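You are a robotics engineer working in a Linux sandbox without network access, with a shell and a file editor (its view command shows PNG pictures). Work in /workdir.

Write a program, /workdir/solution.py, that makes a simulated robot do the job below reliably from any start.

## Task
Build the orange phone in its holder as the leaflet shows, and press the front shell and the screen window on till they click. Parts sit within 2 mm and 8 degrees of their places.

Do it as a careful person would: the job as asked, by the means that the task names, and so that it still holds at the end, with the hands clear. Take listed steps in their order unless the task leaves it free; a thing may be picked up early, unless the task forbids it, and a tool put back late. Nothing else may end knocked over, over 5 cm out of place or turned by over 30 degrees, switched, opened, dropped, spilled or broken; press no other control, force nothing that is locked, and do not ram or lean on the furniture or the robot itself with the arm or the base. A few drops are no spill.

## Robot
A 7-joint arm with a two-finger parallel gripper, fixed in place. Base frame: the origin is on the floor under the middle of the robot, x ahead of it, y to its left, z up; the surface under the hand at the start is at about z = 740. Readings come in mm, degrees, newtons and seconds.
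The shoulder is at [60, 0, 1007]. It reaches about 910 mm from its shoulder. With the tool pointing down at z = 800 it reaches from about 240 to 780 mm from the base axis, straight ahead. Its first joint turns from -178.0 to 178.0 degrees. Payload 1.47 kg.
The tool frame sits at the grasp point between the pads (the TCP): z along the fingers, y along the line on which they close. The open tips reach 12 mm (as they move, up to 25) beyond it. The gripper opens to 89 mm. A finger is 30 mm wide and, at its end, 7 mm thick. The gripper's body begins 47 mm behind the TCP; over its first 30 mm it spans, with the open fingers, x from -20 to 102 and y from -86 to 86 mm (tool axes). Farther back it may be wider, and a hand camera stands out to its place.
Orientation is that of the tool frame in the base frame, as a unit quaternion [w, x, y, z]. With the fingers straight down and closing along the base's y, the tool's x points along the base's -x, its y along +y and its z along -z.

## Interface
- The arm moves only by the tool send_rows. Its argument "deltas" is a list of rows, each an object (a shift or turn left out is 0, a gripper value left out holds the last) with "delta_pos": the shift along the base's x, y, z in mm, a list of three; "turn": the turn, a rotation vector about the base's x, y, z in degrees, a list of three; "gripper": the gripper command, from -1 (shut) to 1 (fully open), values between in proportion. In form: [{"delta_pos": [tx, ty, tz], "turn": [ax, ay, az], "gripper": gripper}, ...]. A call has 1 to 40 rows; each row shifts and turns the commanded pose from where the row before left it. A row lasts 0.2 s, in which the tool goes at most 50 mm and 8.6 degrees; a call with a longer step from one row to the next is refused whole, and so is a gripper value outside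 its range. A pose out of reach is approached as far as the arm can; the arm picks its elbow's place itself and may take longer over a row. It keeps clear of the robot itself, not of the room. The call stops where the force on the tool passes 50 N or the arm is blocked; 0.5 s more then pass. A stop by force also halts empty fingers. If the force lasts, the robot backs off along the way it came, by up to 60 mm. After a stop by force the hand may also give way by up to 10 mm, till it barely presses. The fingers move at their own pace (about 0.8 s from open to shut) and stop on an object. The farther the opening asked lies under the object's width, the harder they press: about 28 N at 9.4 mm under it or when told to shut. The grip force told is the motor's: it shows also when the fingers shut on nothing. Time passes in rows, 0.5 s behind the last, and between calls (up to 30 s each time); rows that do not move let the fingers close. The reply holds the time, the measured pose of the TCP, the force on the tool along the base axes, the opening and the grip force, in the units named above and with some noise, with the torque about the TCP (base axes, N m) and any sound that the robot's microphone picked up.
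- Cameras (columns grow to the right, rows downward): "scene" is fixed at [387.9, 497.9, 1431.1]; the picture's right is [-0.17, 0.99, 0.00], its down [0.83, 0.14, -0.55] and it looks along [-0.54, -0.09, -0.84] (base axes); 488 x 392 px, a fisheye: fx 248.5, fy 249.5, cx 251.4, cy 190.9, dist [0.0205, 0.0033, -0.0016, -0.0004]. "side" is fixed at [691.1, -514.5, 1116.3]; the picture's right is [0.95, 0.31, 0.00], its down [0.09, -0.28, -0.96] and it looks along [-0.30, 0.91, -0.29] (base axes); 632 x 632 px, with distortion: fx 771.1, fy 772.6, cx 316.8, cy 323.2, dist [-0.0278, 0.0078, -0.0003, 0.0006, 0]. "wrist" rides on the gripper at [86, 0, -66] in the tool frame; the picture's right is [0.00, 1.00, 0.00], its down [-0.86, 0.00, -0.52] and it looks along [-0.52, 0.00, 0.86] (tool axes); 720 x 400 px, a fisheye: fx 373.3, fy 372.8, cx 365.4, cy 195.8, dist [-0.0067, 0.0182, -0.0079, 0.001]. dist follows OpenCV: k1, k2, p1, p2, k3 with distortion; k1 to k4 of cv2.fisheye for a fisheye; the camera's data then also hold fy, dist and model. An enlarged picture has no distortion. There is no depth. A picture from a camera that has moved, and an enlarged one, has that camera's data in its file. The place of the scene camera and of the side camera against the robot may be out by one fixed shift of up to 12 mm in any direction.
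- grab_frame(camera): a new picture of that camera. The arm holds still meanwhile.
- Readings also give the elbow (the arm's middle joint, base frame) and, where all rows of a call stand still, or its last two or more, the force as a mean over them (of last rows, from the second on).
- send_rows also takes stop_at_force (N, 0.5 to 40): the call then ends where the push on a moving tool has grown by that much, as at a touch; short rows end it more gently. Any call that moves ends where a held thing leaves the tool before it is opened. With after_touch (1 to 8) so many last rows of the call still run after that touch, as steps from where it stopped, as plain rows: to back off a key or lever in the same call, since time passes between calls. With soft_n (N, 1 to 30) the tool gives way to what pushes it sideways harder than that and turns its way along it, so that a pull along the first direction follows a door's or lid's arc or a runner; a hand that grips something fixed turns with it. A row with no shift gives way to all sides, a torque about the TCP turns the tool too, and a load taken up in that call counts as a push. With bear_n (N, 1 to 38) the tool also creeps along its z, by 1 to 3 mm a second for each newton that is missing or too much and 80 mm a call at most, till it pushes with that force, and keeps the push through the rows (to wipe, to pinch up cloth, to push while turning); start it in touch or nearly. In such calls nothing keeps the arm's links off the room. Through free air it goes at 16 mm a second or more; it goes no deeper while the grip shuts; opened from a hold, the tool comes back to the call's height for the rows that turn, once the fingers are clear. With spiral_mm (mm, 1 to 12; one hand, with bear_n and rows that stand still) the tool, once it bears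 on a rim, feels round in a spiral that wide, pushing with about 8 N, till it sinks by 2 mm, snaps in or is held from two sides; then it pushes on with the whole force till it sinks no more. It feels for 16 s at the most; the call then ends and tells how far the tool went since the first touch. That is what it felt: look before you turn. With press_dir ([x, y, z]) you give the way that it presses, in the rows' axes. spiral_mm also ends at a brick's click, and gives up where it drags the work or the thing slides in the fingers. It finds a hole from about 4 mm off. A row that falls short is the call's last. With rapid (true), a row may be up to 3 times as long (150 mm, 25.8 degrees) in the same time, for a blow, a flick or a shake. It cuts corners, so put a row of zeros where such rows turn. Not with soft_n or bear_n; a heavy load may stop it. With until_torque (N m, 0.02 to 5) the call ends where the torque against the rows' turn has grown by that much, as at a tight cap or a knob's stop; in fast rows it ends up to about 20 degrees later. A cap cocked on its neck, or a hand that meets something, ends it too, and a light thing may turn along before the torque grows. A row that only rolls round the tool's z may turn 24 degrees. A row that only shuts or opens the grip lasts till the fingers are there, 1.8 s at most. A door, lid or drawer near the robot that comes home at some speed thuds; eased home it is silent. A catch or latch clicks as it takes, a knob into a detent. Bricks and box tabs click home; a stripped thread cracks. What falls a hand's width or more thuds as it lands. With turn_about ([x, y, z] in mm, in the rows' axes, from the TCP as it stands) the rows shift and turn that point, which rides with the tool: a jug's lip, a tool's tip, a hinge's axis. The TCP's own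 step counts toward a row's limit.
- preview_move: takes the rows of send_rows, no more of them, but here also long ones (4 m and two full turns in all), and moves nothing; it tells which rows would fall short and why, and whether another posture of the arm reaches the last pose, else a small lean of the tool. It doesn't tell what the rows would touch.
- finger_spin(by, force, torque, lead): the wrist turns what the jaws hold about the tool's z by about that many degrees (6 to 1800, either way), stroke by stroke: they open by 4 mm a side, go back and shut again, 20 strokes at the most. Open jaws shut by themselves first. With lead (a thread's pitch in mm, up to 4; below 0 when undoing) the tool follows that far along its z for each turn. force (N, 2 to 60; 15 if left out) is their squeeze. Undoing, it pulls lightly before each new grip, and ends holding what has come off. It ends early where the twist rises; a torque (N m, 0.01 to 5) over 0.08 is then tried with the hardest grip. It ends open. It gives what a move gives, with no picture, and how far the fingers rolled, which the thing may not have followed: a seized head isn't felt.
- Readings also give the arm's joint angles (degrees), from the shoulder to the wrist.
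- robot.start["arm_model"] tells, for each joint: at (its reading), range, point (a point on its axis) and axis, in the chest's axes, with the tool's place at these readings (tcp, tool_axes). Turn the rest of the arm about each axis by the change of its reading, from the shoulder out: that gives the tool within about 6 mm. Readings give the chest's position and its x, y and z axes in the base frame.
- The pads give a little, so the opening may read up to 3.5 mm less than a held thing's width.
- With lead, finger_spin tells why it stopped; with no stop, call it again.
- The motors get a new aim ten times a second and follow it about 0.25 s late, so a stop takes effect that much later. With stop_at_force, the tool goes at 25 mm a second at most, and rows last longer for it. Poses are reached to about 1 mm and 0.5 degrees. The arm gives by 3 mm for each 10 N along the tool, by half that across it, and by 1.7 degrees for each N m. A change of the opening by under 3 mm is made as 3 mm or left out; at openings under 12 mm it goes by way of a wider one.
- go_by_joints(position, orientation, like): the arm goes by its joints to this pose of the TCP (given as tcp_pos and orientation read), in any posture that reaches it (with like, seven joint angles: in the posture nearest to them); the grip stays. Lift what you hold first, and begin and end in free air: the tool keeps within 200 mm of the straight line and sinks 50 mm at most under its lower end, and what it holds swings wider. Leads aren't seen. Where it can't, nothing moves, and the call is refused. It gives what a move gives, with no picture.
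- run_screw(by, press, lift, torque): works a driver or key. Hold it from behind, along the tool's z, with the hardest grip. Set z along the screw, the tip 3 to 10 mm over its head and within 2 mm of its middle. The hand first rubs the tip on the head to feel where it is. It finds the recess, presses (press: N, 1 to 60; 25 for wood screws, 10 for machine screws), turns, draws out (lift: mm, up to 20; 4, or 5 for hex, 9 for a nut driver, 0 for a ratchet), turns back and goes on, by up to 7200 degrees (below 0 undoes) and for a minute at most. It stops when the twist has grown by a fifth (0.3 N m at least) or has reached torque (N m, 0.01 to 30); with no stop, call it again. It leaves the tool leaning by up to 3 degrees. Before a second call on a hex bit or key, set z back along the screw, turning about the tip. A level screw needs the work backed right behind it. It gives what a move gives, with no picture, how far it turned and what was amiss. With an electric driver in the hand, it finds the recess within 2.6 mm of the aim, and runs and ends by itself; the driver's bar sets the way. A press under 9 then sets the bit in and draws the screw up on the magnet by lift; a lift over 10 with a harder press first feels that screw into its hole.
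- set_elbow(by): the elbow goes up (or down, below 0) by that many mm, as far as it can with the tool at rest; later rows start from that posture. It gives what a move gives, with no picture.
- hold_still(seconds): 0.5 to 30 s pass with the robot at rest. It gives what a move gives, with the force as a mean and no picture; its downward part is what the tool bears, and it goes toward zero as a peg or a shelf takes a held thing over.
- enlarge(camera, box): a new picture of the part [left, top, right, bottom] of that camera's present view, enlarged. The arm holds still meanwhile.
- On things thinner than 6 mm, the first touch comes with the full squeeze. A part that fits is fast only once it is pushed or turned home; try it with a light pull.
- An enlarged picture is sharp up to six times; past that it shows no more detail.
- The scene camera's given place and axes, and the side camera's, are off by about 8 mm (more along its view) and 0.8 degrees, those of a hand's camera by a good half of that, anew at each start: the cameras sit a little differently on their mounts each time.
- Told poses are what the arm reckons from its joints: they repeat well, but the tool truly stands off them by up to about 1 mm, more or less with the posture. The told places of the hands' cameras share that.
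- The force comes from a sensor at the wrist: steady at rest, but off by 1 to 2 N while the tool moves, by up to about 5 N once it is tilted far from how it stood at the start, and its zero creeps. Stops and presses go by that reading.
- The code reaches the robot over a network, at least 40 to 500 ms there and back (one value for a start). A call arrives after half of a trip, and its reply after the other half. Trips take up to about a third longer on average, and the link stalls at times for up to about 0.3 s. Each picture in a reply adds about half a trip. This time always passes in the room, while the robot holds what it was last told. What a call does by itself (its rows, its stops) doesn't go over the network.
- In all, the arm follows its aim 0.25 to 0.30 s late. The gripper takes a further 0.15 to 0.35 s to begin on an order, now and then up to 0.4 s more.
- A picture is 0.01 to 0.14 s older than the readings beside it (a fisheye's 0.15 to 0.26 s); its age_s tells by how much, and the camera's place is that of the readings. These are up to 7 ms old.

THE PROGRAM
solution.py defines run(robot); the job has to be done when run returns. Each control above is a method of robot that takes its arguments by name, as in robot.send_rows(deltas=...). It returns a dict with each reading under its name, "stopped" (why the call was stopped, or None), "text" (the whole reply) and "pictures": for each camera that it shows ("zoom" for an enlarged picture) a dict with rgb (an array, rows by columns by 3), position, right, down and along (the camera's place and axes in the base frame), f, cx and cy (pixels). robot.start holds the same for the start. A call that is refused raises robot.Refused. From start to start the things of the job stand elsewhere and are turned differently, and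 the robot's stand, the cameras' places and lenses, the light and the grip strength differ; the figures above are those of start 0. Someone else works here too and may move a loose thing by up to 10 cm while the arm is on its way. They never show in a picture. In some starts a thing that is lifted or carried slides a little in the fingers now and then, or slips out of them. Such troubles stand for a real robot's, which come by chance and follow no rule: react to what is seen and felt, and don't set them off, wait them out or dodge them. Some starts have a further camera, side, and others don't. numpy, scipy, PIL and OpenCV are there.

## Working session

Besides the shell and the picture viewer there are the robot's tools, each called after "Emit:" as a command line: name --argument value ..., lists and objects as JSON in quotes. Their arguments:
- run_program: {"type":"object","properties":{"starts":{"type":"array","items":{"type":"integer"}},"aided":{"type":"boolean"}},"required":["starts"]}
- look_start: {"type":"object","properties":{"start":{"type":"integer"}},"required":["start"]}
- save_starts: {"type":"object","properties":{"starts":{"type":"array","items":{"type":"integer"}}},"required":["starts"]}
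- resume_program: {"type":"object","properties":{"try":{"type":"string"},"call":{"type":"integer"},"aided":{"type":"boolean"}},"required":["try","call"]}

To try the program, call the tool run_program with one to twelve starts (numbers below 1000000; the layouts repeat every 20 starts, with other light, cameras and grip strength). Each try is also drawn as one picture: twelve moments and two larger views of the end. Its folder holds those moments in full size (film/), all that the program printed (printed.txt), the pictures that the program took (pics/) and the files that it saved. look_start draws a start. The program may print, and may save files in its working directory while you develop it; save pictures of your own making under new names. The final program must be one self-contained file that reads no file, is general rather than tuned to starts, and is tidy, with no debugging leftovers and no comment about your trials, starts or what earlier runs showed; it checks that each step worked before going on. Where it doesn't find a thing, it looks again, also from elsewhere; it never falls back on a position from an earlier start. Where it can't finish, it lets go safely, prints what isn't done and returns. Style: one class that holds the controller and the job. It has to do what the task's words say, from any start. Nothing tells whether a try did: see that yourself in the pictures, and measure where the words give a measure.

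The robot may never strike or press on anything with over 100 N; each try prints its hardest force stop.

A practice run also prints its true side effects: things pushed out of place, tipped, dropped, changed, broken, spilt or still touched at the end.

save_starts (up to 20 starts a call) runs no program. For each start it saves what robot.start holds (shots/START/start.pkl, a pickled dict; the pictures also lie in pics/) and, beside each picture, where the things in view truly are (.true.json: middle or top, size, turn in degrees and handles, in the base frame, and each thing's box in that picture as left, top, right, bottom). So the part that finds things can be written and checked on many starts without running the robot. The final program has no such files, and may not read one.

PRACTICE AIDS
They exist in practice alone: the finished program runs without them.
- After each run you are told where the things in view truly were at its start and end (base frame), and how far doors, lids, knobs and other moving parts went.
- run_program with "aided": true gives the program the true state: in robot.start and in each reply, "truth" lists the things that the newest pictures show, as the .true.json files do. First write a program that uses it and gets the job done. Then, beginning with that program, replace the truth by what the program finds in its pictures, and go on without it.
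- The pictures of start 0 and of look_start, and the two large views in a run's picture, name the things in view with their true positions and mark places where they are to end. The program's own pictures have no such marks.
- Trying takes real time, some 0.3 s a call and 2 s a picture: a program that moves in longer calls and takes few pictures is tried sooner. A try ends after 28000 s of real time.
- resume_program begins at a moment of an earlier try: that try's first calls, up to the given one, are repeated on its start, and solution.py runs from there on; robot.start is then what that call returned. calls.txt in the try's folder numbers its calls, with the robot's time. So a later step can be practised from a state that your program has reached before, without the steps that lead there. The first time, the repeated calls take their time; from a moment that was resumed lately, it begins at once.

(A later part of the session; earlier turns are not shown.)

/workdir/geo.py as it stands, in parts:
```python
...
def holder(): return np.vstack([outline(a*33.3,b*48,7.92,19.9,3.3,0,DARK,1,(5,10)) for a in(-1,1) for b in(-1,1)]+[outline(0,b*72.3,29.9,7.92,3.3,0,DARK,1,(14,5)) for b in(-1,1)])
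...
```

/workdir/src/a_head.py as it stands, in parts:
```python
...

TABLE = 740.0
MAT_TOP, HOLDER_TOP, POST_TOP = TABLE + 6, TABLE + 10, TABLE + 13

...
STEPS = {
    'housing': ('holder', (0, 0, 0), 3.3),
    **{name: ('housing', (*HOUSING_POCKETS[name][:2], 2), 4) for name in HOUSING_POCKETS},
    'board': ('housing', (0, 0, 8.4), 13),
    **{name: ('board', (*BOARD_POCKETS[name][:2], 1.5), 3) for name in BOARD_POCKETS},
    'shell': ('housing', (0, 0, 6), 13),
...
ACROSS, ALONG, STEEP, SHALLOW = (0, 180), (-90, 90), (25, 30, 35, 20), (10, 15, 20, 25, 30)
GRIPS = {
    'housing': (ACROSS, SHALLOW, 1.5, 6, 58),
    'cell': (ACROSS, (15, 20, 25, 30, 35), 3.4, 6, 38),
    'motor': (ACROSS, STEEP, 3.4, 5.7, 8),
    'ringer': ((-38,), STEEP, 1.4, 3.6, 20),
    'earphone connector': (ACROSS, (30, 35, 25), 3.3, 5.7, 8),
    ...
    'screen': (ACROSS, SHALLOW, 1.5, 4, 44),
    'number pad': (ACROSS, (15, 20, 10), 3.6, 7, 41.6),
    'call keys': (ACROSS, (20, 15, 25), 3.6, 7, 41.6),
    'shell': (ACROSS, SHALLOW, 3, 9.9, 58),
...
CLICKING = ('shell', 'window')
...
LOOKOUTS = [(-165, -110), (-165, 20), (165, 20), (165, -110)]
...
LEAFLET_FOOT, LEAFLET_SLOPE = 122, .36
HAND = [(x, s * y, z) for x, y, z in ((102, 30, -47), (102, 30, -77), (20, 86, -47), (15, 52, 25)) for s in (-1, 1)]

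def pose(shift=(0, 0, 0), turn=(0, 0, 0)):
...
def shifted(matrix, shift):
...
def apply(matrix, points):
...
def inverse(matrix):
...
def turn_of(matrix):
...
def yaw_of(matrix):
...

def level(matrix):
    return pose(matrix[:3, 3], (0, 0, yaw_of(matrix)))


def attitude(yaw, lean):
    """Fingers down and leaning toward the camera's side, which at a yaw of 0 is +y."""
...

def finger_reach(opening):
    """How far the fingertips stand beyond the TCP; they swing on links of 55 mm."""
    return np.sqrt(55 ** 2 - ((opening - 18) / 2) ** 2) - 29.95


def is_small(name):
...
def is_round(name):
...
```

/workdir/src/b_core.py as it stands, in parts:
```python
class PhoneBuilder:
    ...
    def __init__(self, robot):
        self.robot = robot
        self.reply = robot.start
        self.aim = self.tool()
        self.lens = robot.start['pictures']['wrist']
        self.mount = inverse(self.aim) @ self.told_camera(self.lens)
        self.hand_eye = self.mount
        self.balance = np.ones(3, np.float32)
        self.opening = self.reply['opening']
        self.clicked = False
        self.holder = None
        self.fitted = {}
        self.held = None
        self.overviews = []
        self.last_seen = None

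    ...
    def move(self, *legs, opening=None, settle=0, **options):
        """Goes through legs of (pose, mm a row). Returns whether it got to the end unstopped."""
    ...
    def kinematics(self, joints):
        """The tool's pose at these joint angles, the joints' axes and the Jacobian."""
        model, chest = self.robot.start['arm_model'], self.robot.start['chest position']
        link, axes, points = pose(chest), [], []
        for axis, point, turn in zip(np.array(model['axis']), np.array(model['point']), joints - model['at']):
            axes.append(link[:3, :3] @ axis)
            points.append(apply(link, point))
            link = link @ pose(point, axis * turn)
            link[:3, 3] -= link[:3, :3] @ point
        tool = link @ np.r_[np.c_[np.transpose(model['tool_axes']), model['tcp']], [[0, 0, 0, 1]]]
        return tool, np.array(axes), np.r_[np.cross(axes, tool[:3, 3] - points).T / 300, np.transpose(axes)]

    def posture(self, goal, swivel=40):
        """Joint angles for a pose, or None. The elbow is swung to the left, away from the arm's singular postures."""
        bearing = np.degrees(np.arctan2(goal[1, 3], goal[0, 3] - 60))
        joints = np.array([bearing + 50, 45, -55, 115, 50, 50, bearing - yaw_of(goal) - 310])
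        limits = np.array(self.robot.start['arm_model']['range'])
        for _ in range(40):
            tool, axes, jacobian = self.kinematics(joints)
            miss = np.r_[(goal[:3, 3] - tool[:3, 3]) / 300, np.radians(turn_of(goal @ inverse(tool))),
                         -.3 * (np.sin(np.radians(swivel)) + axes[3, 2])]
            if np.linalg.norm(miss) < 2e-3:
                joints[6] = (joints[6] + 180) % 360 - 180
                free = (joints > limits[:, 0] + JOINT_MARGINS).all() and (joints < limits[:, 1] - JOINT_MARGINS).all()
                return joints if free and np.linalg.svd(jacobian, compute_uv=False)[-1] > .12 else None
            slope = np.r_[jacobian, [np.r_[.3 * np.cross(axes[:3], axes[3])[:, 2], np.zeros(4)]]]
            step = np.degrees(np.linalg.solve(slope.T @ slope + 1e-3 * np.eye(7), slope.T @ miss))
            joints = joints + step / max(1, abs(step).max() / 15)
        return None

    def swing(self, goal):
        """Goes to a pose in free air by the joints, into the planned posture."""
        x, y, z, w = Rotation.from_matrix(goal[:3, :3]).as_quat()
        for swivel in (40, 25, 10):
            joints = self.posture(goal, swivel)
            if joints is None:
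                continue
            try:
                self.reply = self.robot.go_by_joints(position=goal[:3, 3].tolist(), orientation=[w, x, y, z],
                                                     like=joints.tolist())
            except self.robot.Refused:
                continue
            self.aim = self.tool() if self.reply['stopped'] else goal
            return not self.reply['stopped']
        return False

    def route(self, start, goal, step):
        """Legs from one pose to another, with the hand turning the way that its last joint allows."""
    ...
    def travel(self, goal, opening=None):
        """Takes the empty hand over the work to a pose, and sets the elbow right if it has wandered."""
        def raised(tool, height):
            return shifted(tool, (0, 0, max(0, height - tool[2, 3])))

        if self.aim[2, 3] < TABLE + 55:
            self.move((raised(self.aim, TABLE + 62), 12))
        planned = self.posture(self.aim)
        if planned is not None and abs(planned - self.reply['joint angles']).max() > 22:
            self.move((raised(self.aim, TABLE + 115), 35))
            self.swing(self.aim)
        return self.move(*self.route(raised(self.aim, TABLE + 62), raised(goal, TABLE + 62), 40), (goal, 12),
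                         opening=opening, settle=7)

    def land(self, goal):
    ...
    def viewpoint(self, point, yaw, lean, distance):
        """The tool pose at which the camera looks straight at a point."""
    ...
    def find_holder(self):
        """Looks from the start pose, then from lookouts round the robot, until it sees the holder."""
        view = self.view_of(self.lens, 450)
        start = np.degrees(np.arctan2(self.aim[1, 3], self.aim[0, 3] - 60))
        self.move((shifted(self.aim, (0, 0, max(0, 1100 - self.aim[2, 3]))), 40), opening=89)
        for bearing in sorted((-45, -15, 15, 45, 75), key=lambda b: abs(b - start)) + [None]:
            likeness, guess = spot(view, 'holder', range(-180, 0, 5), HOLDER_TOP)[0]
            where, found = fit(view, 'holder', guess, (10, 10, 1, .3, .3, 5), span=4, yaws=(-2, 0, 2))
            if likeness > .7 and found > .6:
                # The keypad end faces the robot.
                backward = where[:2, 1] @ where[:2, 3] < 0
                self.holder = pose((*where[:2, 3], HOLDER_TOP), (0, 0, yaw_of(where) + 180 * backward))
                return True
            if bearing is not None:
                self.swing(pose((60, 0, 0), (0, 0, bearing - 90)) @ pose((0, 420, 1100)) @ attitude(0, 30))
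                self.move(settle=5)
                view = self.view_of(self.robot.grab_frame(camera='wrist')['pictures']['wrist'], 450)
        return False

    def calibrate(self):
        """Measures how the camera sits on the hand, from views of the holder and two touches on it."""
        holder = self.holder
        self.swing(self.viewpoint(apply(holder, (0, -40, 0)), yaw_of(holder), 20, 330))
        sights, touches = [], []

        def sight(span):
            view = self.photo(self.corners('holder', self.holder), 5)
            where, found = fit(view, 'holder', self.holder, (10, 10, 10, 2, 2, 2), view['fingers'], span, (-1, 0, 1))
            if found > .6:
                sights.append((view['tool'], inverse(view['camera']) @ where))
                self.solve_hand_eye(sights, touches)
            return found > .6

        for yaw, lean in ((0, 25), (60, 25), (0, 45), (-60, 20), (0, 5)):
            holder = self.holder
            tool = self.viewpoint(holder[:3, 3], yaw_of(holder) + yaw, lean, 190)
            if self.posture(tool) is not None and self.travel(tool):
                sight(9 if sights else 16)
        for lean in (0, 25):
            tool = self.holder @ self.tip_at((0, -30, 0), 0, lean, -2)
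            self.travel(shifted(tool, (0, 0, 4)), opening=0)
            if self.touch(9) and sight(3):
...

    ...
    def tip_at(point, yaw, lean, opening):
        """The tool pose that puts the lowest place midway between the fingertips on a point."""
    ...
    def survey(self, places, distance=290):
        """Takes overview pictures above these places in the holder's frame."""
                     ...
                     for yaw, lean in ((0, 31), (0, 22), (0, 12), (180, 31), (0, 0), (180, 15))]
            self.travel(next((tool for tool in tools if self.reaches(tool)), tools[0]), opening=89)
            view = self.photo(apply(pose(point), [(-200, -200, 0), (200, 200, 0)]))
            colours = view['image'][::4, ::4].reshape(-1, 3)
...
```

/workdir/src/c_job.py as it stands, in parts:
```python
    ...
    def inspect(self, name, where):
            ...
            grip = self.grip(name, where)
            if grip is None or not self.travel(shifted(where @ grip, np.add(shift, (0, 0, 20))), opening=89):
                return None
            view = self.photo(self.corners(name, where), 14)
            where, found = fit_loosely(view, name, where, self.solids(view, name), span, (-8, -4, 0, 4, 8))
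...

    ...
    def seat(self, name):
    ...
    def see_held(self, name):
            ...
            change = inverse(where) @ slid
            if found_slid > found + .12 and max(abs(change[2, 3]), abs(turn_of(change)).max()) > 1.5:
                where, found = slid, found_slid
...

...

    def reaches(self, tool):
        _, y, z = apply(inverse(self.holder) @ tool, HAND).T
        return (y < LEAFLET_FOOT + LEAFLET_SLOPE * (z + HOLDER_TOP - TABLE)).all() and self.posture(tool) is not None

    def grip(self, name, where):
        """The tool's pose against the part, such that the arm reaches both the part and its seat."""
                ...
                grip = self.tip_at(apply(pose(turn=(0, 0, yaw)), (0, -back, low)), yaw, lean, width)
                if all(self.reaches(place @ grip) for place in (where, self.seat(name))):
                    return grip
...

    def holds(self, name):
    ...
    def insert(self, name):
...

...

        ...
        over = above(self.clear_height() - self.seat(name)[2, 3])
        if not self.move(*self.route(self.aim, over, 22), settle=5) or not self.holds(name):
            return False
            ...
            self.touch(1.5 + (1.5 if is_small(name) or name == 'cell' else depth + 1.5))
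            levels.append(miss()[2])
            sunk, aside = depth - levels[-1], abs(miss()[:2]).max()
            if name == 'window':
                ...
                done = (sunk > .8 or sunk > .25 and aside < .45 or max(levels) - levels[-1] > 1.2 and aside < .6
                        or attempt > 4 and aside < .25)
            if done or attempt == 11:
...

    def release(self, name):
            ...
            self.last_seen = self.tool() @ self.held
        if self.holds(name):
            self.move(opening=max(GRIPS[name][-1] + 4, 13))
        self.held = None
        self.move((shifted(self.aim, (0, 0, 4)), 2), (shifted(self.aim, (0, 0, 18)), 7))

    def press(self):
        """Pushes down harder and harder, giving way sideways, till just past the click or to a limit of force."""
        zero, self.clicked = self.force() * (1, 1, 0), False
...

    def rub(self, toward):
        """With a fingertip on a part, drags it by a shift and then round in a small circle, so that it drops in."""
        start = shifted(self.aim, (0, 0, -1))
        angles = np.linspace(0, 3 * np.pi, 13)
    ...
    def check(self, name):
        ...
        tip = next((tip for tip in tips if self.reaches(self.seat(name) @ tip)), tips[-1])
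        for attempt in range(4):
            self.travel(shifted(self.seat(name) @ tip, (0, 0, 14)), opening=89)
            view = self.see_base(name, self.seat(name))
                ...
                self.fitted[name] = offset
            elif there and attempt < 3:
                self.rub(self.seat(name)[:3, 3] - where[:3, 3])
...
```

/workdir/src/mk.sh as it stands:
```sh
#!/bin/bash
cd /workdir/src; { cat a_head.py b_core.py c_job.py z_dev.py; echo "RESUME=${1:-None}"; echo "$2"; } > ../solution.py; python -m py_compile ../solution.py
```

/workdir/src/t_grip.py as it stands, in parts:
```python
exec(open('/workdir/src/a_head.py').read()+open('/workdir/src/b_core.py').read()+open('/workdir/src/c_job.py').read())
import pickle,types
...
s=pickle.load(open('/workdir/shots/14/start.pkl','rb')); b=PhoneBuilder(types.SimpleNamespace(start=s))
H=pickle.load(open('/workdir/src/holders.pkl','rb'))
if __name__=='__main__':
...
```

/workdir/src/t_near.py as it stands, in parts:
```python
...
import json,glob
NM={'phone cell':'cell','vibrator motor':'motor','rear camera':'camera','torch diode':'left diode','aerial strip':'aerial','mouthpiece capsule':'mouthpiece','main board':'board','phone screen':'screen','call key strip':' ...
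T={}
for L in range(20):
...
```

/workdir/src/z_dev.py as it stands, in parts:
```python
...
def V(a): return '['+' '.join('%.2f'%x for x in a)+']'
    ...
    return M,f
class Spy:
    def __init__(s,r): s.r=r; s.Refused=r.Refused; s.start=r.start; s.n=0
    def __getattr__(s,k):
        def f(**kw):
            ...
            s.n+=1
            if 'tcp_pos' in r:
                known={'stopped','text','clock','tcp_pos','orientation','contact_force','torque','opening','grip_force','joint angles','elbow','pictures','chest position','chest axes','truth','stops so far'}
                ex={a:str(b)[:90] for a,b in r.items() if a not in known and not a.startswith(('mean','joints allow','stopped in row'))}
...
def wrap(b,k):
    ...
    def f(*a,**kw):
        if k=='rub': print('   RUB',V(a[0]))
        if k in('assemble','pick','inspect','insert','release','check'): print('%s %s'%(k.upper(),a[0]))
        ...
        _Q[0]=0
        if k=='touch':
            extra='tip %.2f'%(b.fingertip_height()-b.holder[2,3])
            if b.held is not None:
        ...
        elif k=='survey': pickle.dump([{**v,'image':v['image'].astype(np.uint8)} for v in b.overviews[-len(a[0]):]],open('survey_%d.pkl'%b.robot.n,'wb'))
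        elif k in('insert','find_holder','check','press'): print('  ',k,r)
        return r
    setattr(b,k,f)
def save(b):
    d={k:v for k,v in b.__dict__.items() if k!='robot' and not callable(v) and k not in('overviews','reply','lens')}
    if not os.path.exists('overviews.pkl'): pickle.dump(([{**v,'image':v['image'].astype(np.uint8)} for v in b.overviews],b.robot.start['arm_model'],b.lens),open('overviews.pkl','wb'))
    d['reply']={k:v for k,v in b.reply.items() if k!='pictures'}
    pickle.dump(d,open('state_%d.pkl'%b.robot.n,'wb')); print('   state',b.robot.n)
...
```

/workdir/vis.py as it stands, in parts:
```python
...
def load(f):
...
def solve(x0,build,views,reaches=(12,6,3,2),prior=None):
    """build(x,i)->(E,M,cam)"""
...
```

View /workdir/v/a.png

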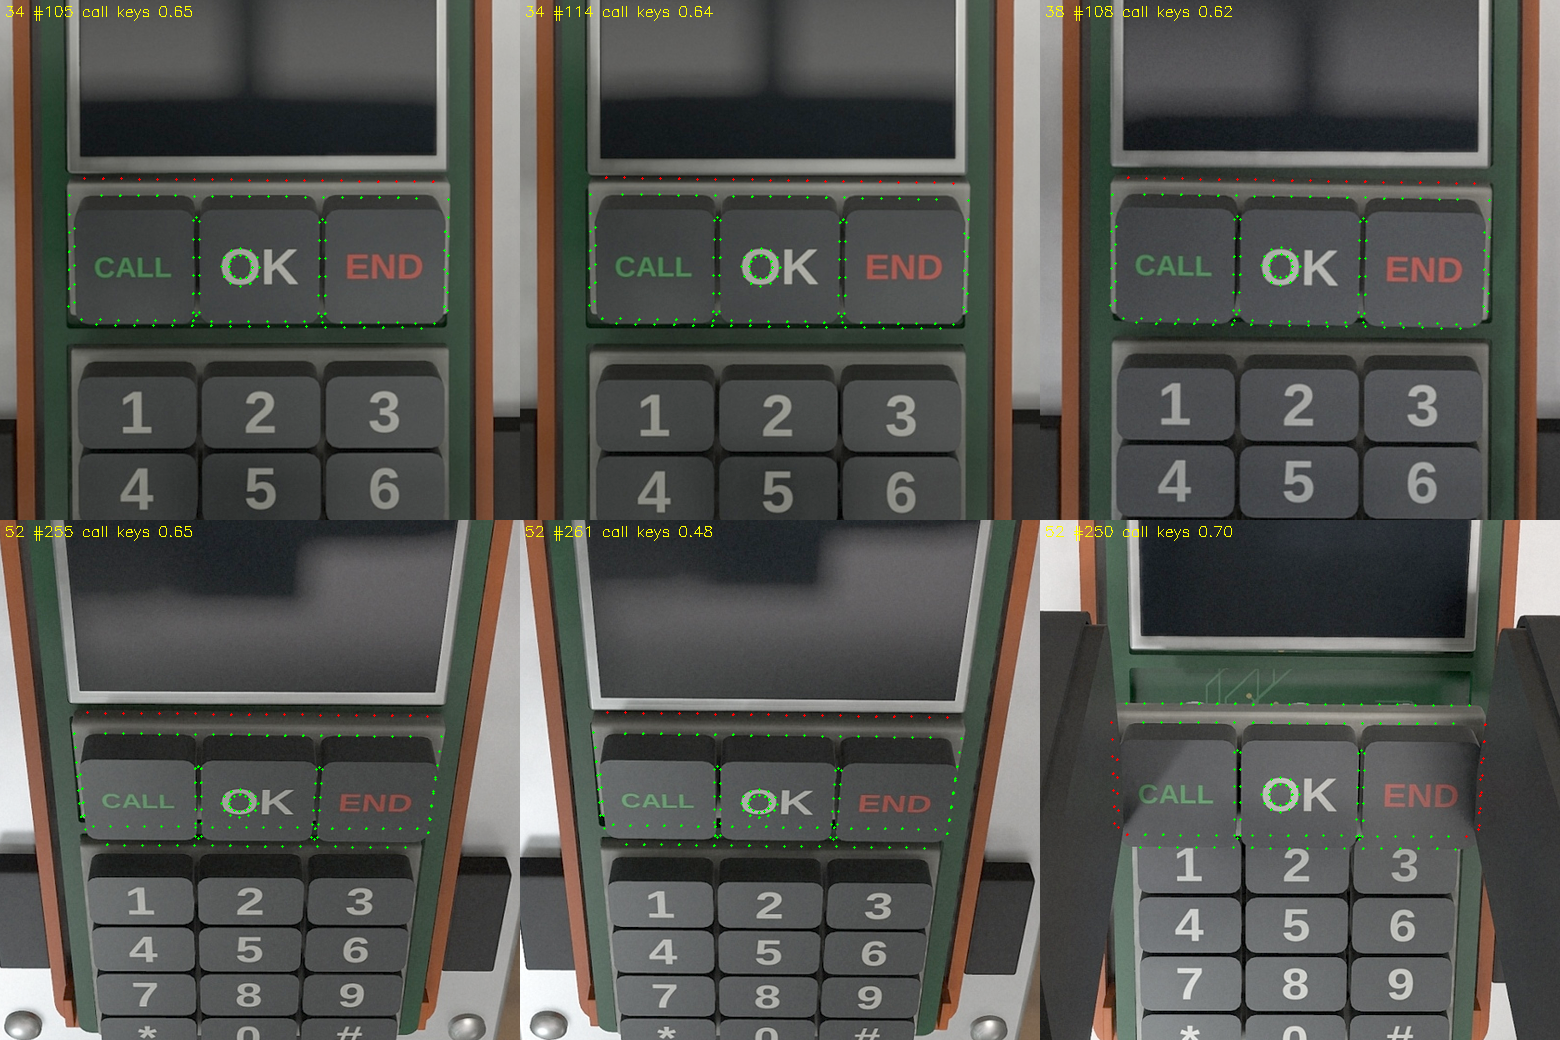

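```bash
cd /workdir; python - <<'E'
import json,glob
f=sorted(glob.glob('shots/14/pics/*.true.json'))
d=json.load(open(f[-1])); print(f[-1],list(d)); 
for t in d['things'][:3]: print(t)
print([t['name'] for g in f for t in json.load(open(g))['things']][:40])
E
cd src; python - <<'E'
exec(open('/workdir/src/t_grip.py').read().split("if __name__")[0])
import types
def post(goal,swivel,j7):
    src=None
    bearing = np.degrees(np.arctan2(goal[1, 3], goal[0, 3] - 60)); side=np.sign(swivel)
    joints = np.array([bearing + 50*side, 45, -55*side, 115, 50*side, 50, j7])
    for it in range(60):
        tool, axes, jacobian = b.kinematics(joints)
        miss = np.r_[(goal[:3, 3] - tool[:3, 3]) / 300, np.radians(turn_of(goal @ inverse(tool))), -.3 * (np.sin(np.radians(swivel)) + axes[3, 2])]
        if np.linalg.norm(miss) < 2e-3: return joints,it,round(np.linalg.svd(jacobian, compute_uv=False)[-1],2)
        slope = np.r_[jacobian, [np.r_[.3 * np.cross(axes[:3], axes[3])[:, 2], np.zeros(4)]]]
        step = np.degrees(np.linalg.solve(slope.T @ slope + 1e-3 * np.eye(7), slope.T @ miss))
        joints = joints + step / max(1, abs(step).max() / 15)
for L in (12,19,3,6):
  b.holder=level(H[L]); b.holder[2,3]=750
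  for p in((-200,-100,0),(0,0,0),(200,-100,0)):
    g=b.holder@b.tip_at(p,0,20,20); be=np.degrees(np.arctan2(g[1, 3], g[0, 3] - 60))
    print(L,p,round(be-yaw_of(g)),post(g,40,-40),post(g,-40,40))
E
```

```text
shots/14/pics/000_wrist.true.json ['time_s', 'things']
{'name': 'rear housing', 'centre': [435.0, 418.0, 752.0], 'size': [58.0, 136.0, 13.0], 'yaw': -44.0, 'tilt': 0, 'foot_top_z': [746.0, 759.0], 'box': [543, 84, 621, 186]}
{'name': 'phone cell', 'centre': [700.0, 215.0, 756.0], 'size': [38.0, 56.0, 6.0], 'yaw': -50.0, 'tilt': 0, 'foot_top_z': [753.0, 759.0], 'box': [397, 283, 440, 316]}
{'name': 'ringer', 'centre': [742.0, 172.0, 756.0], 'size': [20.0, 20.0, 6.0], 'yaw': -50.0, 'tilt': 0, 'foot_top_z': [753.0, 759.0], 'box': [383, 313, 396, 324]}
['rear housing', 'phone cell', 'ringer', 'vibrator motor', 'rear camera', 'torch diode', 'torch diode', 'earphone connector', 'aerial strip', 'charging connector', 'mouthpiece capsule', 'main board', 'phone screen', 'earpiece', 'call key strip', 'number pad', 'rear housing', 'phone cell', 'ringer', 'vibrator motor', 'rear camera', 'torch diode', 'torch diode', 'earphone connector', 'aerial strip', 'charging connector', 'mouthpiece capsule', 'main board', 'phone screen', 'earpiece', 'call key strip', 'number pad', 'rear housing', 'phone cell', 'ringer', 'vibrator motor', 'rear camera', 'torch diode', 'torch diode', 'earphone connector']
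12 (-200, -100, 0) 13 (array([132.,  44., -67., 134.,  81.,  29., -41.]), 3, np.float64(0.27)) (array([-13.,  43.,  69., 133., -87.,  39.,  75.]), 4, np.float64(0.32))
12 (0, 0, 0) -9 (array([ 90.,  49., -58., 114.,  78.,  39., -61.]), 3, np.float64(0.34)) (array([-20.,  50.,  58., 114., -72.,  33.,  36.]), 3, np.float64(0.32))
12 (200, -100, 0) -32 (array([ 67.,  47., -61., 117.,  81.,  48., -88.]), 4, np.float64(0.39)) (array([-48.,  49.,  59., 119., -60.,  29.,   3.]), 4, np.float64(0.32))
19 (-200, -100, 0) 24 (array([160.,  42., -75., 148.,  83.,  25., -29.]), 4, np.float64(0.23)) (array([-16.,  41.,  81., 148., -92.,  43.,  92.]), 5, np.float64(0.32))
19 (0, 0, 0) -4 (array([115.,  43., -70., 136.,  88.,  35., -66.]), 4, np.float64(0.3)) (array([-35.,  43.,  69., 136., -85.,  32.,  54.]), 3, np.float64(0.28))
19 (200, -100, 0) -32 (array([ 88.,  41., -76., 140.,  88.,  47., -99.]), 5, np.float64(0.36)) (array([-71.,  43.,  70., 142., -73.,  25.,  12.]), 4, np.float64(0.25))
3 (-200, -100, 0) 0 (array([111.,  46., -64., 126.,  82.,  34., -55.]), 3, np.float64(0.31)) (array([-20.,  46.,  64., 126., -82.,  34.,  55.]), 3, np.float64(0.31))
3 (0, 0, 0) -18 (array([ 68.,  55., -52.,  96.,  72.,  44., -62.]), 3, np.float64(0.35)) (array([-17.,  56.,  51.,  97., -58.,  35.,  14.]), 3, np.float64(0.34))
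3 (200, -100, 0) -37 (array([ 43.,  56., -51.,  91.,  73.,  53., -82.]), 4, np.float64(0.36)) (array([-36.,  57.,  50.,  94., -44.,  36., -17.]), 5, np.float64(0.34))
6 (-200, -100, 0) 3 (array([121.,  40., -94., 167.,  98.,  30., -62.]), 6, np.float64(0.19)) (array([-115.,   40.,   96.,  168.,  -98.,   32.,   69.]), 6, np.float64(0.2))
6 (0, 0, 0) -25 (array([ 51.,  42., -75., 140.,  89.,  44., -91.]), 5, np.float64(0.34)) (array([-107.,   43.,   70.,  141.,  -78.,   26.,   25.]), 4, np.float64(0.25))
6 (200, -100, 0) -52 (array([   8.,   44.,  -68.,  127.,   81.,   56., -112.]), 6, np.float64(0.42)) (array([-124.,   46.,   64.,  130.,  -51.,   28.,  -25.]), 5, np.float64(0.34))
```

```bash
cd /workdir/src; python - <<'E'
def sub(f,a,b):
    s=open(f).read(); assert s.count(a)==1,(f,a,s.count(a)); open(f,'w').write(s.replace(a,b))
A,B,C,Z='a_head.py','b_core.py','c_job.py','z_dev.py'
sub(A,"((102, 30, -47), (102, 30, -77), (20, 86, -47), (15, 52, 25))","((102, 30, -47), (102, 30, -77), (20, 86, -47))")
sub(A,"'ringer': ((-38,), STEEP,","'ringer': ((-38,), (*STEEP, 39),")
sub(B,"        self.clicked = False\n","        self.elbow_side = 1\n        self.clicked = False\n")
sub(B,'''    def posture(self, goal, swivel=40):
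        """Joint angles for a pose, or None. The elbow is swung to the left, away from the arm's singular postures."""
        bearing = np.degrees(np.arctan2(goal[1, 3], goal[0, 3] - 60))
        joints = np.array([bearing + 50, 45, -55, 115, 50, 50, bearing - yaw_of(goal) - 310])
''','''    def posture(self, goal, swivel=40):
        """Joint angles for a pose, or None. The elbow is swung to one side, away from the arm's singular postures."""
        swivel, bearing = swivel * self.elbow_side, bearing_of(goal)
        joints = (np.array([bearing, 45, 0, 120, 0, 40, bearing - yaw_of(goal)])
                  + np.sign(swivel) * np.array([55, 0, -60, 0, 70, 0, -55]))
''')
sub(A,'''def level(matrix):
    return pose(matrix[:3, 3], (0, 0, yaw_of(matrix)))
''','''def bearing_of(matrix):
    return np.degrees(np.arctan2(matrix[1, 3], matrix[0, 3] - SHOULDER[0]))
''')
sub(A,"TABLE = 740.0\n","SHOULDER = (60, 0, 1007)\nTABLE = 740.0\n")
sub(A,'''def finger_reach(opening):''','''def lookout(bearing, radius):
    """A tool pose high above the table, with the camera looking down."""
    return pose(SHOULDER, (0, 0, bearing - 90)) @ pose((0, radius, 100)) @ attitude(0, 30)


def finger_reach(opening):''')
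sub(B,"for swivel in (40, 25, 10):","for swivel in (40, 25, 10, -25):")
sub(B,'''        if self.aim[2, 3] < TABLE + 55:
            self.move((raised(self.aim, TABLE + 62), 12))
        planned = self.posture(self.aim)
        if planned is not None and abs(planned - self.reply['joint angles']).max() > 22:
            self.move((raised(self.aim, TABLE + 115), 35))
            self.swing(self.aim)
        return self.move(*self.route(raised(self.aim, TABLE + 62), raised(goal, TABLE + 62), 40), (goal, 12),
                         opening=opening, settle=7)
''','''        def go():
            return self.move(*self.route(raised(self.aim, TABLE + 62), raised(goal, TABLE + 62), 40), (goal, 12),
                             opening=opening, settle=7)

        if self.aim[2, 3] < TABLE + 55:
            self.move((raised(self.aim, TABLE + 62), 12))
        planned = self.posture(self.aim)
        if planned is not None and abs(planned - self.reply['joint angles']).max() > 22:
            self.move((raised(self.aim, TABLE + 115), 35))
            self.swing(self.aim)
        if go():
            return True
        self.move((raised(self.aim, TABLE + 200), 25))
        return self.swing(raised(goal, TABLE + 200)) and go()
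''')
sub(B,"        start = np.degrees(np.arctan2(self.aim[1, 3], self.aim[0, 3] - 60))\n","        start = bearing_of(self.aim)\n")
sub(B,"                self.swing(pose((60, 0, 0), (0, 0, bearing - 90)) @ pose((0, 420, 1100)) @ attitude(0, 30))\n","                self.swing(lookout(bearing, 420))\n")
sub(B,'''        holder = self.holder
        self.swing(self.viewpoint(apply(holder, (0, -40, 0)), yaw_of(holder), 20, 330))
''','''        # The elbow swings toward the robot's front, which keeps it off the mast behind.
        self.elbow_side = -1 if bearing_of(self.holder) > 0 else 1
        self.move((shifted(self.aim, (0, 0, max(0, 1100 - self.aim[2, 3]))), 40))
        self.swing(lookout(bearing_of(self.holder), 380))
''')
sub(B,'''            self.travel(next((tool for tool in tools if self.reaches(tool)), tools[0]), opening=89)
''','''            if not any(self.travel(tool, opening=89) for tool in tools if self.reaches(tool)):
                continue
''')
sub(C,'''    def reaches(self, tool):
        _, y, z = apply(inverse(self.holder) @ tool, HAND).T
''','''    def reaches(self, tool, opening=89):
        tips = [(15, side * (opening / 2 + 7), finger_reach(opening)) for side in (-1, 1)]
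        _, y, z = apply(inverse(self.holder) @ tool, HAND + tips).T
''')
sub(C,"if all(self.reaches(place @ grip) for place in (where, self.seat(name))):","if all(self.reaches(place @ grip, width + 10) for place in (where, self.seat(name))):")
sub(C,'''            if grip is None or not self.travel(shifted(where @ grip, np.add(shift, (0, 0, 20))), opening=89):
                return None
''','''            tools = [] if grip is None else [shifted(where @ grip, np.add(shift, (0, 0, lift))) for lift in (20, 35, 50)]
            if not any(self.travel(tool, opening=89) for tool in tools if self.reaches(tool)):
                return None
''')
sub(C,"if found_slid > found + .12 and max(abs(change[2, 3]), abs(turn_of(change)).max()) > 1.5:","if found_slid > found + .12 and (abs(change[2, 3]) > 2.5 or abs(turn_of(change)).max() > 3):")
sub(C,"self.route(self.aim, over, 22)","self.route(self.aim, over, 12)")
sub(C,'''            levels.append(miss()[2])
''','''            if depth <= 3 and not is_small(name) or name == 'call keys':
                if miss()[2] > depth - .8:
                    self.rub(np.zeros(3), 1.8)
            levels.append(miss()[2])
''')
sub(C,"or attempt > 4 and aside < .25)","or attempt > (4 if is_small(name) else 1) and aside < .25)")
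sub(C,'''        if self.holds(name):
            self.move(opening=max(GRIPS[name][-1] + 4, 13))
''','''        if self.holds(name):
            sprung = self.tool()[2, 3] - self.aim[2, 3]
            if sprung > .8:
                self.move((shifted(self.aim, (0, 0, sprung - .4)), 1))
            # Beside the cell, the housing's rim leaves the fingers little room.
            self.move(opening=max(GRIPS[name][-1] + (1.8 if name == 'cell' else 4), 13))
''')
sub(C,"def rub(self, toward):","def rub(self, toward, push=1.):")
sub(C,"start = shifted(self.aim, (0, 0, -1))","start = shifted(self.aim, (0, 0, -push))")
sub(C,"        for attempt in range(4):\n            self.travel(shifted(self.seat(name) @ tip","        for attempt in range(6 if name in CLICKING else 4):\n            self.travel(shifted(self.seat(name) @ tip")
sub(C,"elif there and attempt < 3:","elif there:")
# dev
sub(Z,"            if 'tcp_pos' in r:\n","""            if r.get('truth') is not None and _B[0].cur:
                b=_B[0]; T=r['truth']; T=T['things'] if isinstance(T,dict) else T
                for t in T:
                    if NM.get(t['name'],t['name'])==b.cur.replace('right diode','left diode') and k=='enlarge':
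                        print('   TRUE',V(apply(inverse(b.holder),t['centre'])),'yaw %.0f'%((t['yaw']-yaw_of(b.holder)+180)%360-180),'tilt',t.get('tilt'),t['foot_top_z'])
            if 'tcp_pos' in r and k!='enlarge':
""")
sub(Z,"class Spy:","NM={'phone cell':'cell','vibrator motor':'motor','rear camera':'camera','torch diode':'left diode','aerial strip':'aerial','mouthpiece capsule':'mouthpiece','main board':'board','phone screen':'screen','call key strip':'call keys','rear housing':'housing'}\nclass Spy:")
sub(Z,"        if k=='touch':\n","        if k=='rub' and b.held is not None: D=inverse(b.seat(b.cur))@b.tool()@b.held; print('   touch Wiggle part-seat %s %s'%(V(D[:3,3]),V(turn_of(D))))\n        if k=='touch':\n")
sub(Z,"if k=='rub': print('   RUB',V(a[0]))","if k=='rub' and b.held is None: print('   RUB',V(a[0]))")
sub(Z,"        elif k in('insert','find_holder','check','press'): print('  ',k,r)\n","""        elif k in('insert','find_holder','check','press'): print('  ',k,r)
        if k=='insert' and not r: b.lost_at=apply(inverse(b.holder),(b.tool()@b.held)[:3,3])[:2]; b.from_at=apply(inverse(b.holder),b.last_seen[:3,3])[:2]; b.summary.append('LOST')
        if k=='release' and getattr(b,'lost_at',None) is not None and DEVLOOK:
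            ov=list(b.overviews); d=b.from_at-b.lost_at; d=d/max(1e-6,np.linalg.norm(d))*min(45,np.linalg.norm(d))
            b.survey([b.lost_at+d*t for t in (.2,1)],170); b.overviews=ov; b.lost_at=None
        if k=='assemble' and not r and GOON and a[0] not in('housing','board','shell'): return True
""")
sub(Z,"def save(b):","DEVLOOK=GOON=True\ndef save(b):")
E
grep -n "level(" *.py | head; sed -i 's/^H=pickle/level=lambda m: pose(m[:3,3],(0,0,yaw_of(m)))\nH=pickle/' t_grip.py
cat > t_all.py <<'E'
exec(open('/workdir/src/t_grip.py').read().split("if __name__")[0])
T=pickle.load(open('/workdir/src/truth.pkl','rb'))
def up(j):
    m=s['arm_model']; link=pose((0,0,1007)); P=[]
    for a,p,t in zip(np.array(m['axis']),np.array(m['point']),np.array(j)-m['at']):
        P.append(apply(link,p)); link=link@pose(p,a*t); link[:3,3]-=link[:3,:3]@p
    return P[2]
for L in range(20):
    b.holder=level(H[L]); b.holder[2,3]=750; b.fitted={k:np.eye(4) for k in('housing','board','shell')}; b.elbow_side=-1 if bearing_of(b.holder)>0 else 1
    out=[]; J=[]
    for n in STEPS:
        w=T[L].get(n)
        if w is None: continue
        if is_round(n): w=pose(w[:3,3],(0,0,yaw_of(b.holder)))
        g=b.grip(n,w)
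        if g is None: out.append(n+' NONE'); continue
        lean=round(np.degrees(np.arccos(-g[2,2]))); yaw=round(yaw_of(g)-90+360)%360
        lifts=[next((l for l in(20,35,50) if b.reaches(shifted(w@g,np.add(sh,(0,0,l))))),None) for sh in(-50*b.holder[:3,0]*np.sign(apply(inverse(b.holder),w[:3,3])[0]),(0,0,0))]
        if lean!=GRIPS[n][1][0] or yaw!=GRIPS[n][0][0]%360 or lifts!=[20,20]: out.append('%s y%d l%d%s'%(n[:6],yaw,lean,'' if lifts==[20,20] else str(lifts)))
        J+=[b.posture(w@g),b.posture(b.seat(n)@g)]
    sv=[next(((yaw,lean) for yaw, lean in ((0, 31), (0, 22), (0, 12), (180, 31), (0, 0), (180, 15)) if b.reaches(b.viewpoint(apply(b.holder,(x,y,0)),yaw_of(b.holder)+yaw,lean,290))),None) for x,y in LOOKOUTS]
    cal=''.join(str(int(b.posture(b.viewpoint(b.holder[:3,3],yaw_of(b.holder)+y,l,190)) is not None)) for y,l in ((0, 25), (60, 25), (0, 45), (-60, 20), (0, 5)))
    J=np.array(J); print(L,'j1',int(J[:,0].min()),int(J[:,0].max()),'x',int(min(up(j)[0] for j in J)),cal,b.posture(lookout(bearing_of(b.holder),380)) is not None,[x for x in sv if x!=(0,31)],'; '.join(out))
E
python t_all.py
```

```text
t_grip.py:8:  b.holder=level(H[14]); b.holder[2,3]=750
t_grip2.py:3:    b.holder=level(H[L]); b.holder[2,3]=750; b.fitted={'housing':np.eye(4)}; out=[]
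t_ik.py:25:    h=level(H[L]); h[2,3]=750
t_near.py:15:    b.holder=level(H[L]); b.holder[2,3]=750; b.fitted={k:np.eye(4) for k in('housing','board','shell')}
t_sv.py:3:    b.holder=level(H[L]); b.holder[2,3]=750; o=[]
0 j1 -88 -1 x 66 11111 False [] cell y0 l20
1 j1 -85 0 x 74 11111 False [] cell y0 l25
2 j1 -83 -6 x 84 11111 False [] cell y0 l20
3 j1 -49 16 x 209 11111 False [] cell y0 l25; board y0 l25
4 j1 13 153 x -109 11011 False [(0, 22)] cell y0 l20; number y0 l15[None, None]; call k y180 l20
5 j1 4 116 x -24 11111 False [(0, 22)] cell y0 l20; number y180 l15; call k y180 l20
6 j1 0 111 x -8 11111 False [(0, 22)] cell y0 l25; number y180 l15; call k y180 l20
7 j1 -60 2 x 157 11011 False [] cell y0 l20; board y0 l25
8 j1 16 122 x -41 11011 False [(0, 22)] cell y0 l30; ringer y322 l35[35, 35]; board y0 l15; number y180 l15; call k y180 l20
9 j1 -74 1 x 116 11111 False [] cell y0 l20
10 j1 -47 15 x 213 11111 False [] cell y0 l25; ringer y322 l30[35, 35]; board y0 l30
11 j1 -81 -7 x 91 11111 False [(0, 22)] cell y0 l25; ringer y322 l30
12 j1 -62 15 x 157 11111 False [] cell y0 l20
13 j1 -69 -3 x 135 11111 False [] cell y0 l25
14 j1 -71 -3 x 127 11111 False [] cell y0 l25
15 j1 -87 -16 x 69 11111 False [] cell y0 l25
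16 j1 -61 16 x 163 11111 False [] cell y0 l25; ringer y322 l30
17 j1 -78 -11 x 97 11111 False [(0, 22)] cell y0 l25; ringer y322 l30
18 j1 -71 13 x 122 11111 False [] cell y0 l25; ringer y322 l30
19 j1 -88 11 x 64 11111 False [] cell y0 l20
```

```bash
cd /workdir/src; python - <<'E'
import json
for L in range(20): print(L,[round(x) for x in json.load(open('/workdir/shots/%d/pics/000_scene.json'%L))['position']],end=' ')
exec(open('/workdir/src/t_grip.py').read().split("if __name__")[0])
b.elbow_side=-1
for r in(380,420,460,500):
  for z in(0,-40): print('\n',r,z,[b.posture(shifted(lookout(20,r),(0,0,z)),s) for s in(40,25)],end='')
E
sed -i 's/b.elbow_side=-1 if bearing_of(b.holder)>0 else 1/b.elbow_side=-1/; s/for L in range(20)/for L in (4,5,6,8)/' t_all.py; echo; python t_all.py
cd ..; python - <<'E'
import cv2,numpy as np
ims=[cv2.imread('shots/%d/pics/000_scene.png'%L) for L in(4,5,8,12)]
h=min(i.shape[0] for i in ims); w=min(i.shape[1] for i in ims)
cv2.imwrite('v/a.png',np.vstack([np.hstack([i[:h,:w] for i in ims[k:k+2]]) for k in(0,2)]))
E
```

```text
0 [388, 498, 1431] 1 [414, -639, 1436] 2 [63, 482, 1288] 3 [54, 637, 1272] 4 [221, 628, 1286] 5 [216, -498, 1428] 6 [416, 492, 1276] 7 [418, 498, 1276] 8 [67, -499, 1436] 9 [230, 642, 1432] 10 [388, -484, 1439] 11 [228, 480, 1284] 12 [392, -482, 1439] 13 [238, 486, 1287] 14 [49, 632, 1436] 15 [69, 497, 1439] 16 [403, -499, 1428] 17 [408, 481, 1280] 18 [385, -638, 1438] 19 [58, 636, 1274] 
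 380 0 [None, array([-111.,   53.,  148.,  139.,  -40.,   64.,   32.])]
 380 -40 [array([-89.,  70., 137., 142., -62.,  78.,  47.]), array([-117.,   52.,  148.,  145.,  -40.,   56.,   31.])]
 420 0 [array([-81.,  65., 135., 131., -62.,  81.,  46.]), array([-109.,   45.,  143.,  134.,  -40.,   59.,   30.])]
 420 -40 [array([-90.,  60., 132., 137., -60.,  69.,  44.]), array([-113.,   44.,  142.,  140.,  -40.,   52.,   30.])]
 460 0 [array([-81.,  56., 129., 125., -60.,  73.,  42.]), array([-104.,   38.,  137.,  128.,  -39.,   56.,   29.])]
 460 -40 [array([-86.,  53., 126., 131., -60.,  64.,  42.]), array([-106.,   37.,  135.,  134.,  -41.,   49.,   30.])]
 500 0 [array([-76.,  49., 122., 119., -58.,  68.,  39.]), array([-95.,  32., 128., 121., -39.,  54.,  27.])]
 500 -40 [array([-80.,  47., 119., 125., -59.,  61.,  40.]), array([-96.,  31., 126., 127., -40.,  47.,  29.])]
4 j1 -147 -51 x -104 11111 False [(0, 22), (0, 12)] cell y0 l20; earpie y0 l25[None, 20]; number y0 l15[None, 20]; call k y180 l20
5 j1 -147 -61 x -106 11111 False [(0, 22), (0, 12)] cell y0 l20; earpie y0 l25[None, 20]; number y180 l15; call k y180 l20
6 j1 -141 -67 x -96 11111 False [(0, 22), (0, 12)] cell y0 l25; number pad NONE; call keys NONE
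8 j1 -147 -55 x -102 11111 False [(0, 22), (0, 12)] cell y0 l30; ringer y322 l35[35, 35]; board y0 l15; earpie y0 l25[None, 20]; number y180 l15; call k y180 l20
```

View /workdir/v/a.png

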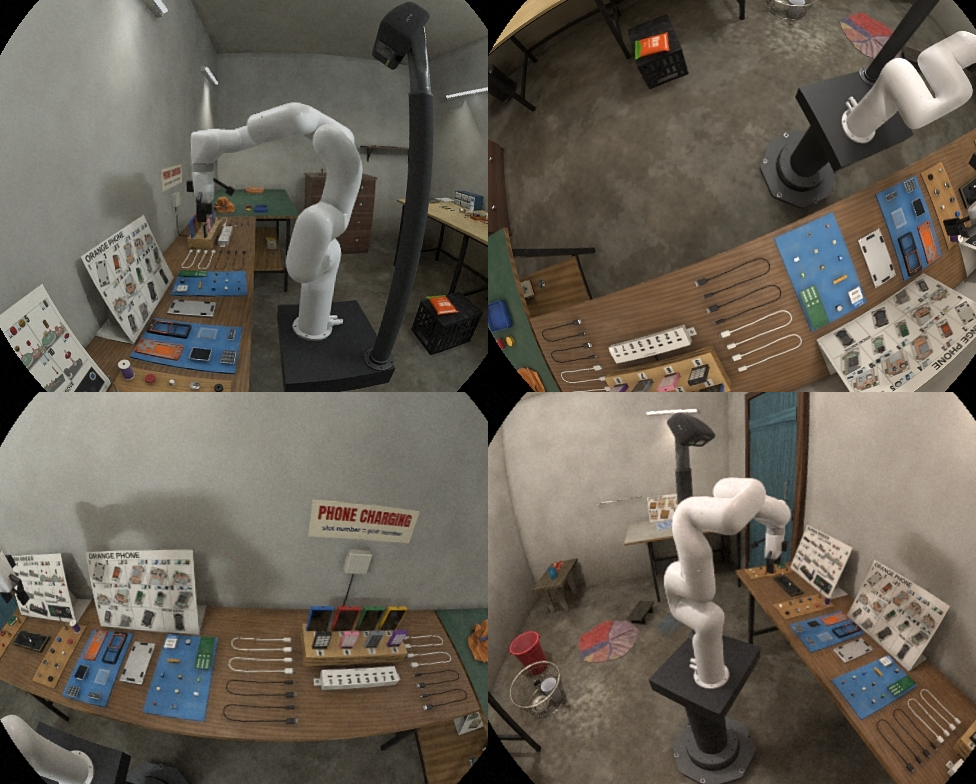

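```bash
cd /workdir/src; cat > ed.py <<'E'
def sub(f,a,b,n=1):
    s=open('/workdir/src/'+f).read(); assert s.count(a)==n,(f,a,s.count(a)); open('/workdir/src/'+f,'w').write(s.replace(a,b))
A,B,C,Z='a_head.py','b_core.py','c_job.py','z_dev.py'
E
python - <<'E'
from ed import *
sub(A,"def lookout(bearing, radius):","def lookout(bearing):")
sub(A,"pose((0, radius, 100))","pose((0, 420, 95))")
sub(B,"lookout(bearing, 420)","lookout(bearing)")
sub(B,"lookout(bearing_of(self.holder), 380)","lookout(bearing_of(self.holder))")
sub(B,'"""The tool\'s pose at these joint angles, the joints\' axes and the Jacobian."""','"""The tool\'s pose at these joint angles, the joints\' axes and places, and the Jacobian."""')
sub(B,"return tool, np.array(axes), np.r_","return tool, np.array(axes), points, np.r_")
sub(B,"tool, axes, jacobian = self.kinematics(joints)","tool, axes, points, jacobian = self.kinematics(joints)")
sub(B,"                return joints if free and np.linalg.svd(","                at_mast = points[2][0] < -50 and points[2][1] > 0\n                return joints if free and not at_mast and np.linalg.svd(")
E
sed -i 's/b.elbow_side=-1/b.elbow_side=-1 if bearing_of(b.holder)>0 else 1/; s/,380))/))/' t_all.py; python t_all.py; sed -i 's/for L in (4,5,6,8)/for L in range(20)/' t_all.py
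cat > t_grip2.py <<'E'
exec(open('/workdir/src/t_grip.py').read().split("if __name__")[0])
T=pickle.load(open('/workdir/src/truth.pkl','rb'))
for L in sorted(H):
    b.holder=level(H[L]); b.holder[2,3]=750; b.fitted={'housing':np.eye(4)}; out=[]; b.elbow_side=-1 if bearing_of(b.holder)>0 else 1
    for n,p in(('housing',(-215,50,-4)),('shell',(-119,32,-4))):
        r=''
        for yaw in range(-180,180,20):
            g=b.grip(n,b.holder@pose(p,(0,0,yaw))); r+='-' if g is None else 'o' if g[1,0]>0 else 'F'
        out.append(r)
    print(L,*out,round(yaw_of(inverse(b.holder)@T[L]['housing'])),apply(inverse(b.holder),T[L]['housing'][:3,3])[:2])
E
python t_grip2.py; ./mk.sh None "ATTEMPTS=3"
```

```text
4 j1 13 121 x -37 11011 True [(180, 31), (0, 12)] cell y0 l20; number y180 l15[20, None]; call k y180 l20
5 j1 4 116 x -24 11111 True [(180, 31), (0, 22)] cell y0 l20; number y180 l15; call k y180 l20
6 j1 0 111 x -8 11111 True [(180, 31), (0, 22)] cell y0 l25; number y180 l15; call k y180 l20
8 j1 16 122 x -41 11011 True [(180, 31), (0, 12)] cell y0 l30; ringer y322 l35[35, 35]; board y0 l15; screen y0 l10[20, None]; number y180 l15[20, None]; call k y180 l20
0 ooFFoooooooooooooo ooFooooooooooooooo -2 [-210.   39.]
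1 ooFFoooooooooooooo ooFooooooooooooooo 1 [-215.   48.]
2 ooFooooooooooooooo oFFooooooooooooooo 15 [-211.   22.]
3 o-oooooooooooooooo --oooooooooooooooo 0 [-212.   48.]
4 oooooooooooooooooF ooooooooooooooooFo -2 [-217.   50.]
5 ooooooooooooooooFF oooooooooooooooFFo -1 [-219.   57.]
6 ooooooooooooooooFo oooooooooooooooFFo 2 [-222.   53.]
7 o-oooooooooooooooo -ooooooooooooooooo 1 [-204.   34.]
8 oooooooooooooooooF ooooooooooooooooFo 1 [-209.   44.]
9 ooFooooooooooooooo o--ooooooooooooooo -2 [-218.   57.]
10 o-oooooooooooooooo --oooooooooooooooo -1 [-215.   50.]
11 ooFooooooooooooooo oFFooooooooooooooo -1 [-201.   48.]
12 oFFooooooooooooooo oFoooooooooooooooo -1 [-199.   58.]
13 o--ooooooooooooooo o-oooooooooooooooo 2 [-218.   47.]
14 o--ooooooooooooooo o-oooooooooooooooo 1 [-232.   42.]
15 o--ooooooooooooooo o-oooooooooooooooo -6 [-210.   49.]
16 oFFooooooooooooooo oFoooooooooooooooo 1 [-226.   46.]
17 oo-ooooooooooooooo o--ooooooooooooooo 0 [-213.   58.]
18 ooFooooooooooooooo ooFooooooooooooooo 1 [-216.   40.]
19 ooFFoooooooooooooo ooFFoooooooooooooo 1 [-217.   56.]
```

```bash
cd /workdir/src; python - <<'E'
from ed import *
sub(C,"if all(self.reaches(place @ grip, width + 10) for place in (where, self.seat(name))):","if all(self.reaches(place @ grip, width + 10) for place in (where, shifted(where, (0, 0, 20)), self.seat(name))):")
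sub(A,"'number pad': (ACROSS, (15, 20, 10),","'number pad': (ACROSS, (15, 20, 25, 10),")
sub(A,"'call keys': (ACROSS, (20, 15, 25),","'call keys': (ACROSS, (20, 25, 15),")
E
sed -i 's/for L in range(20)/for L in (4,5,6,8,19)/' t_all.py; python t_all.py; ./mk.sh None "ATTEMPTS=3"
```

```text
4 j1 13 120 x -34 11011 True [(180, 31), (0, 12)] cell y0 l20; number y180 l20; call k y180 l20
5 j1 4 116 x -24 11111 True [(180, 31), (0, 22)] cell y0 l20; number y180 l15; call k y180 l20
6 j1 0 111 x -8 11111 True [(180, 31), (0, 22)] cell y0 l25; number y180 l15; call k y180 l20
8 j1 16 115 x -20 11011 True [(180, 31), (0, 12)] cell y0 l30; ringer y322 l35[35, 35]; board y0 l15; screen y180 l10; number y180 l20; call k y180 l20
19 j1 -88 11 x 64 11111 True [] cell y0 l20
```

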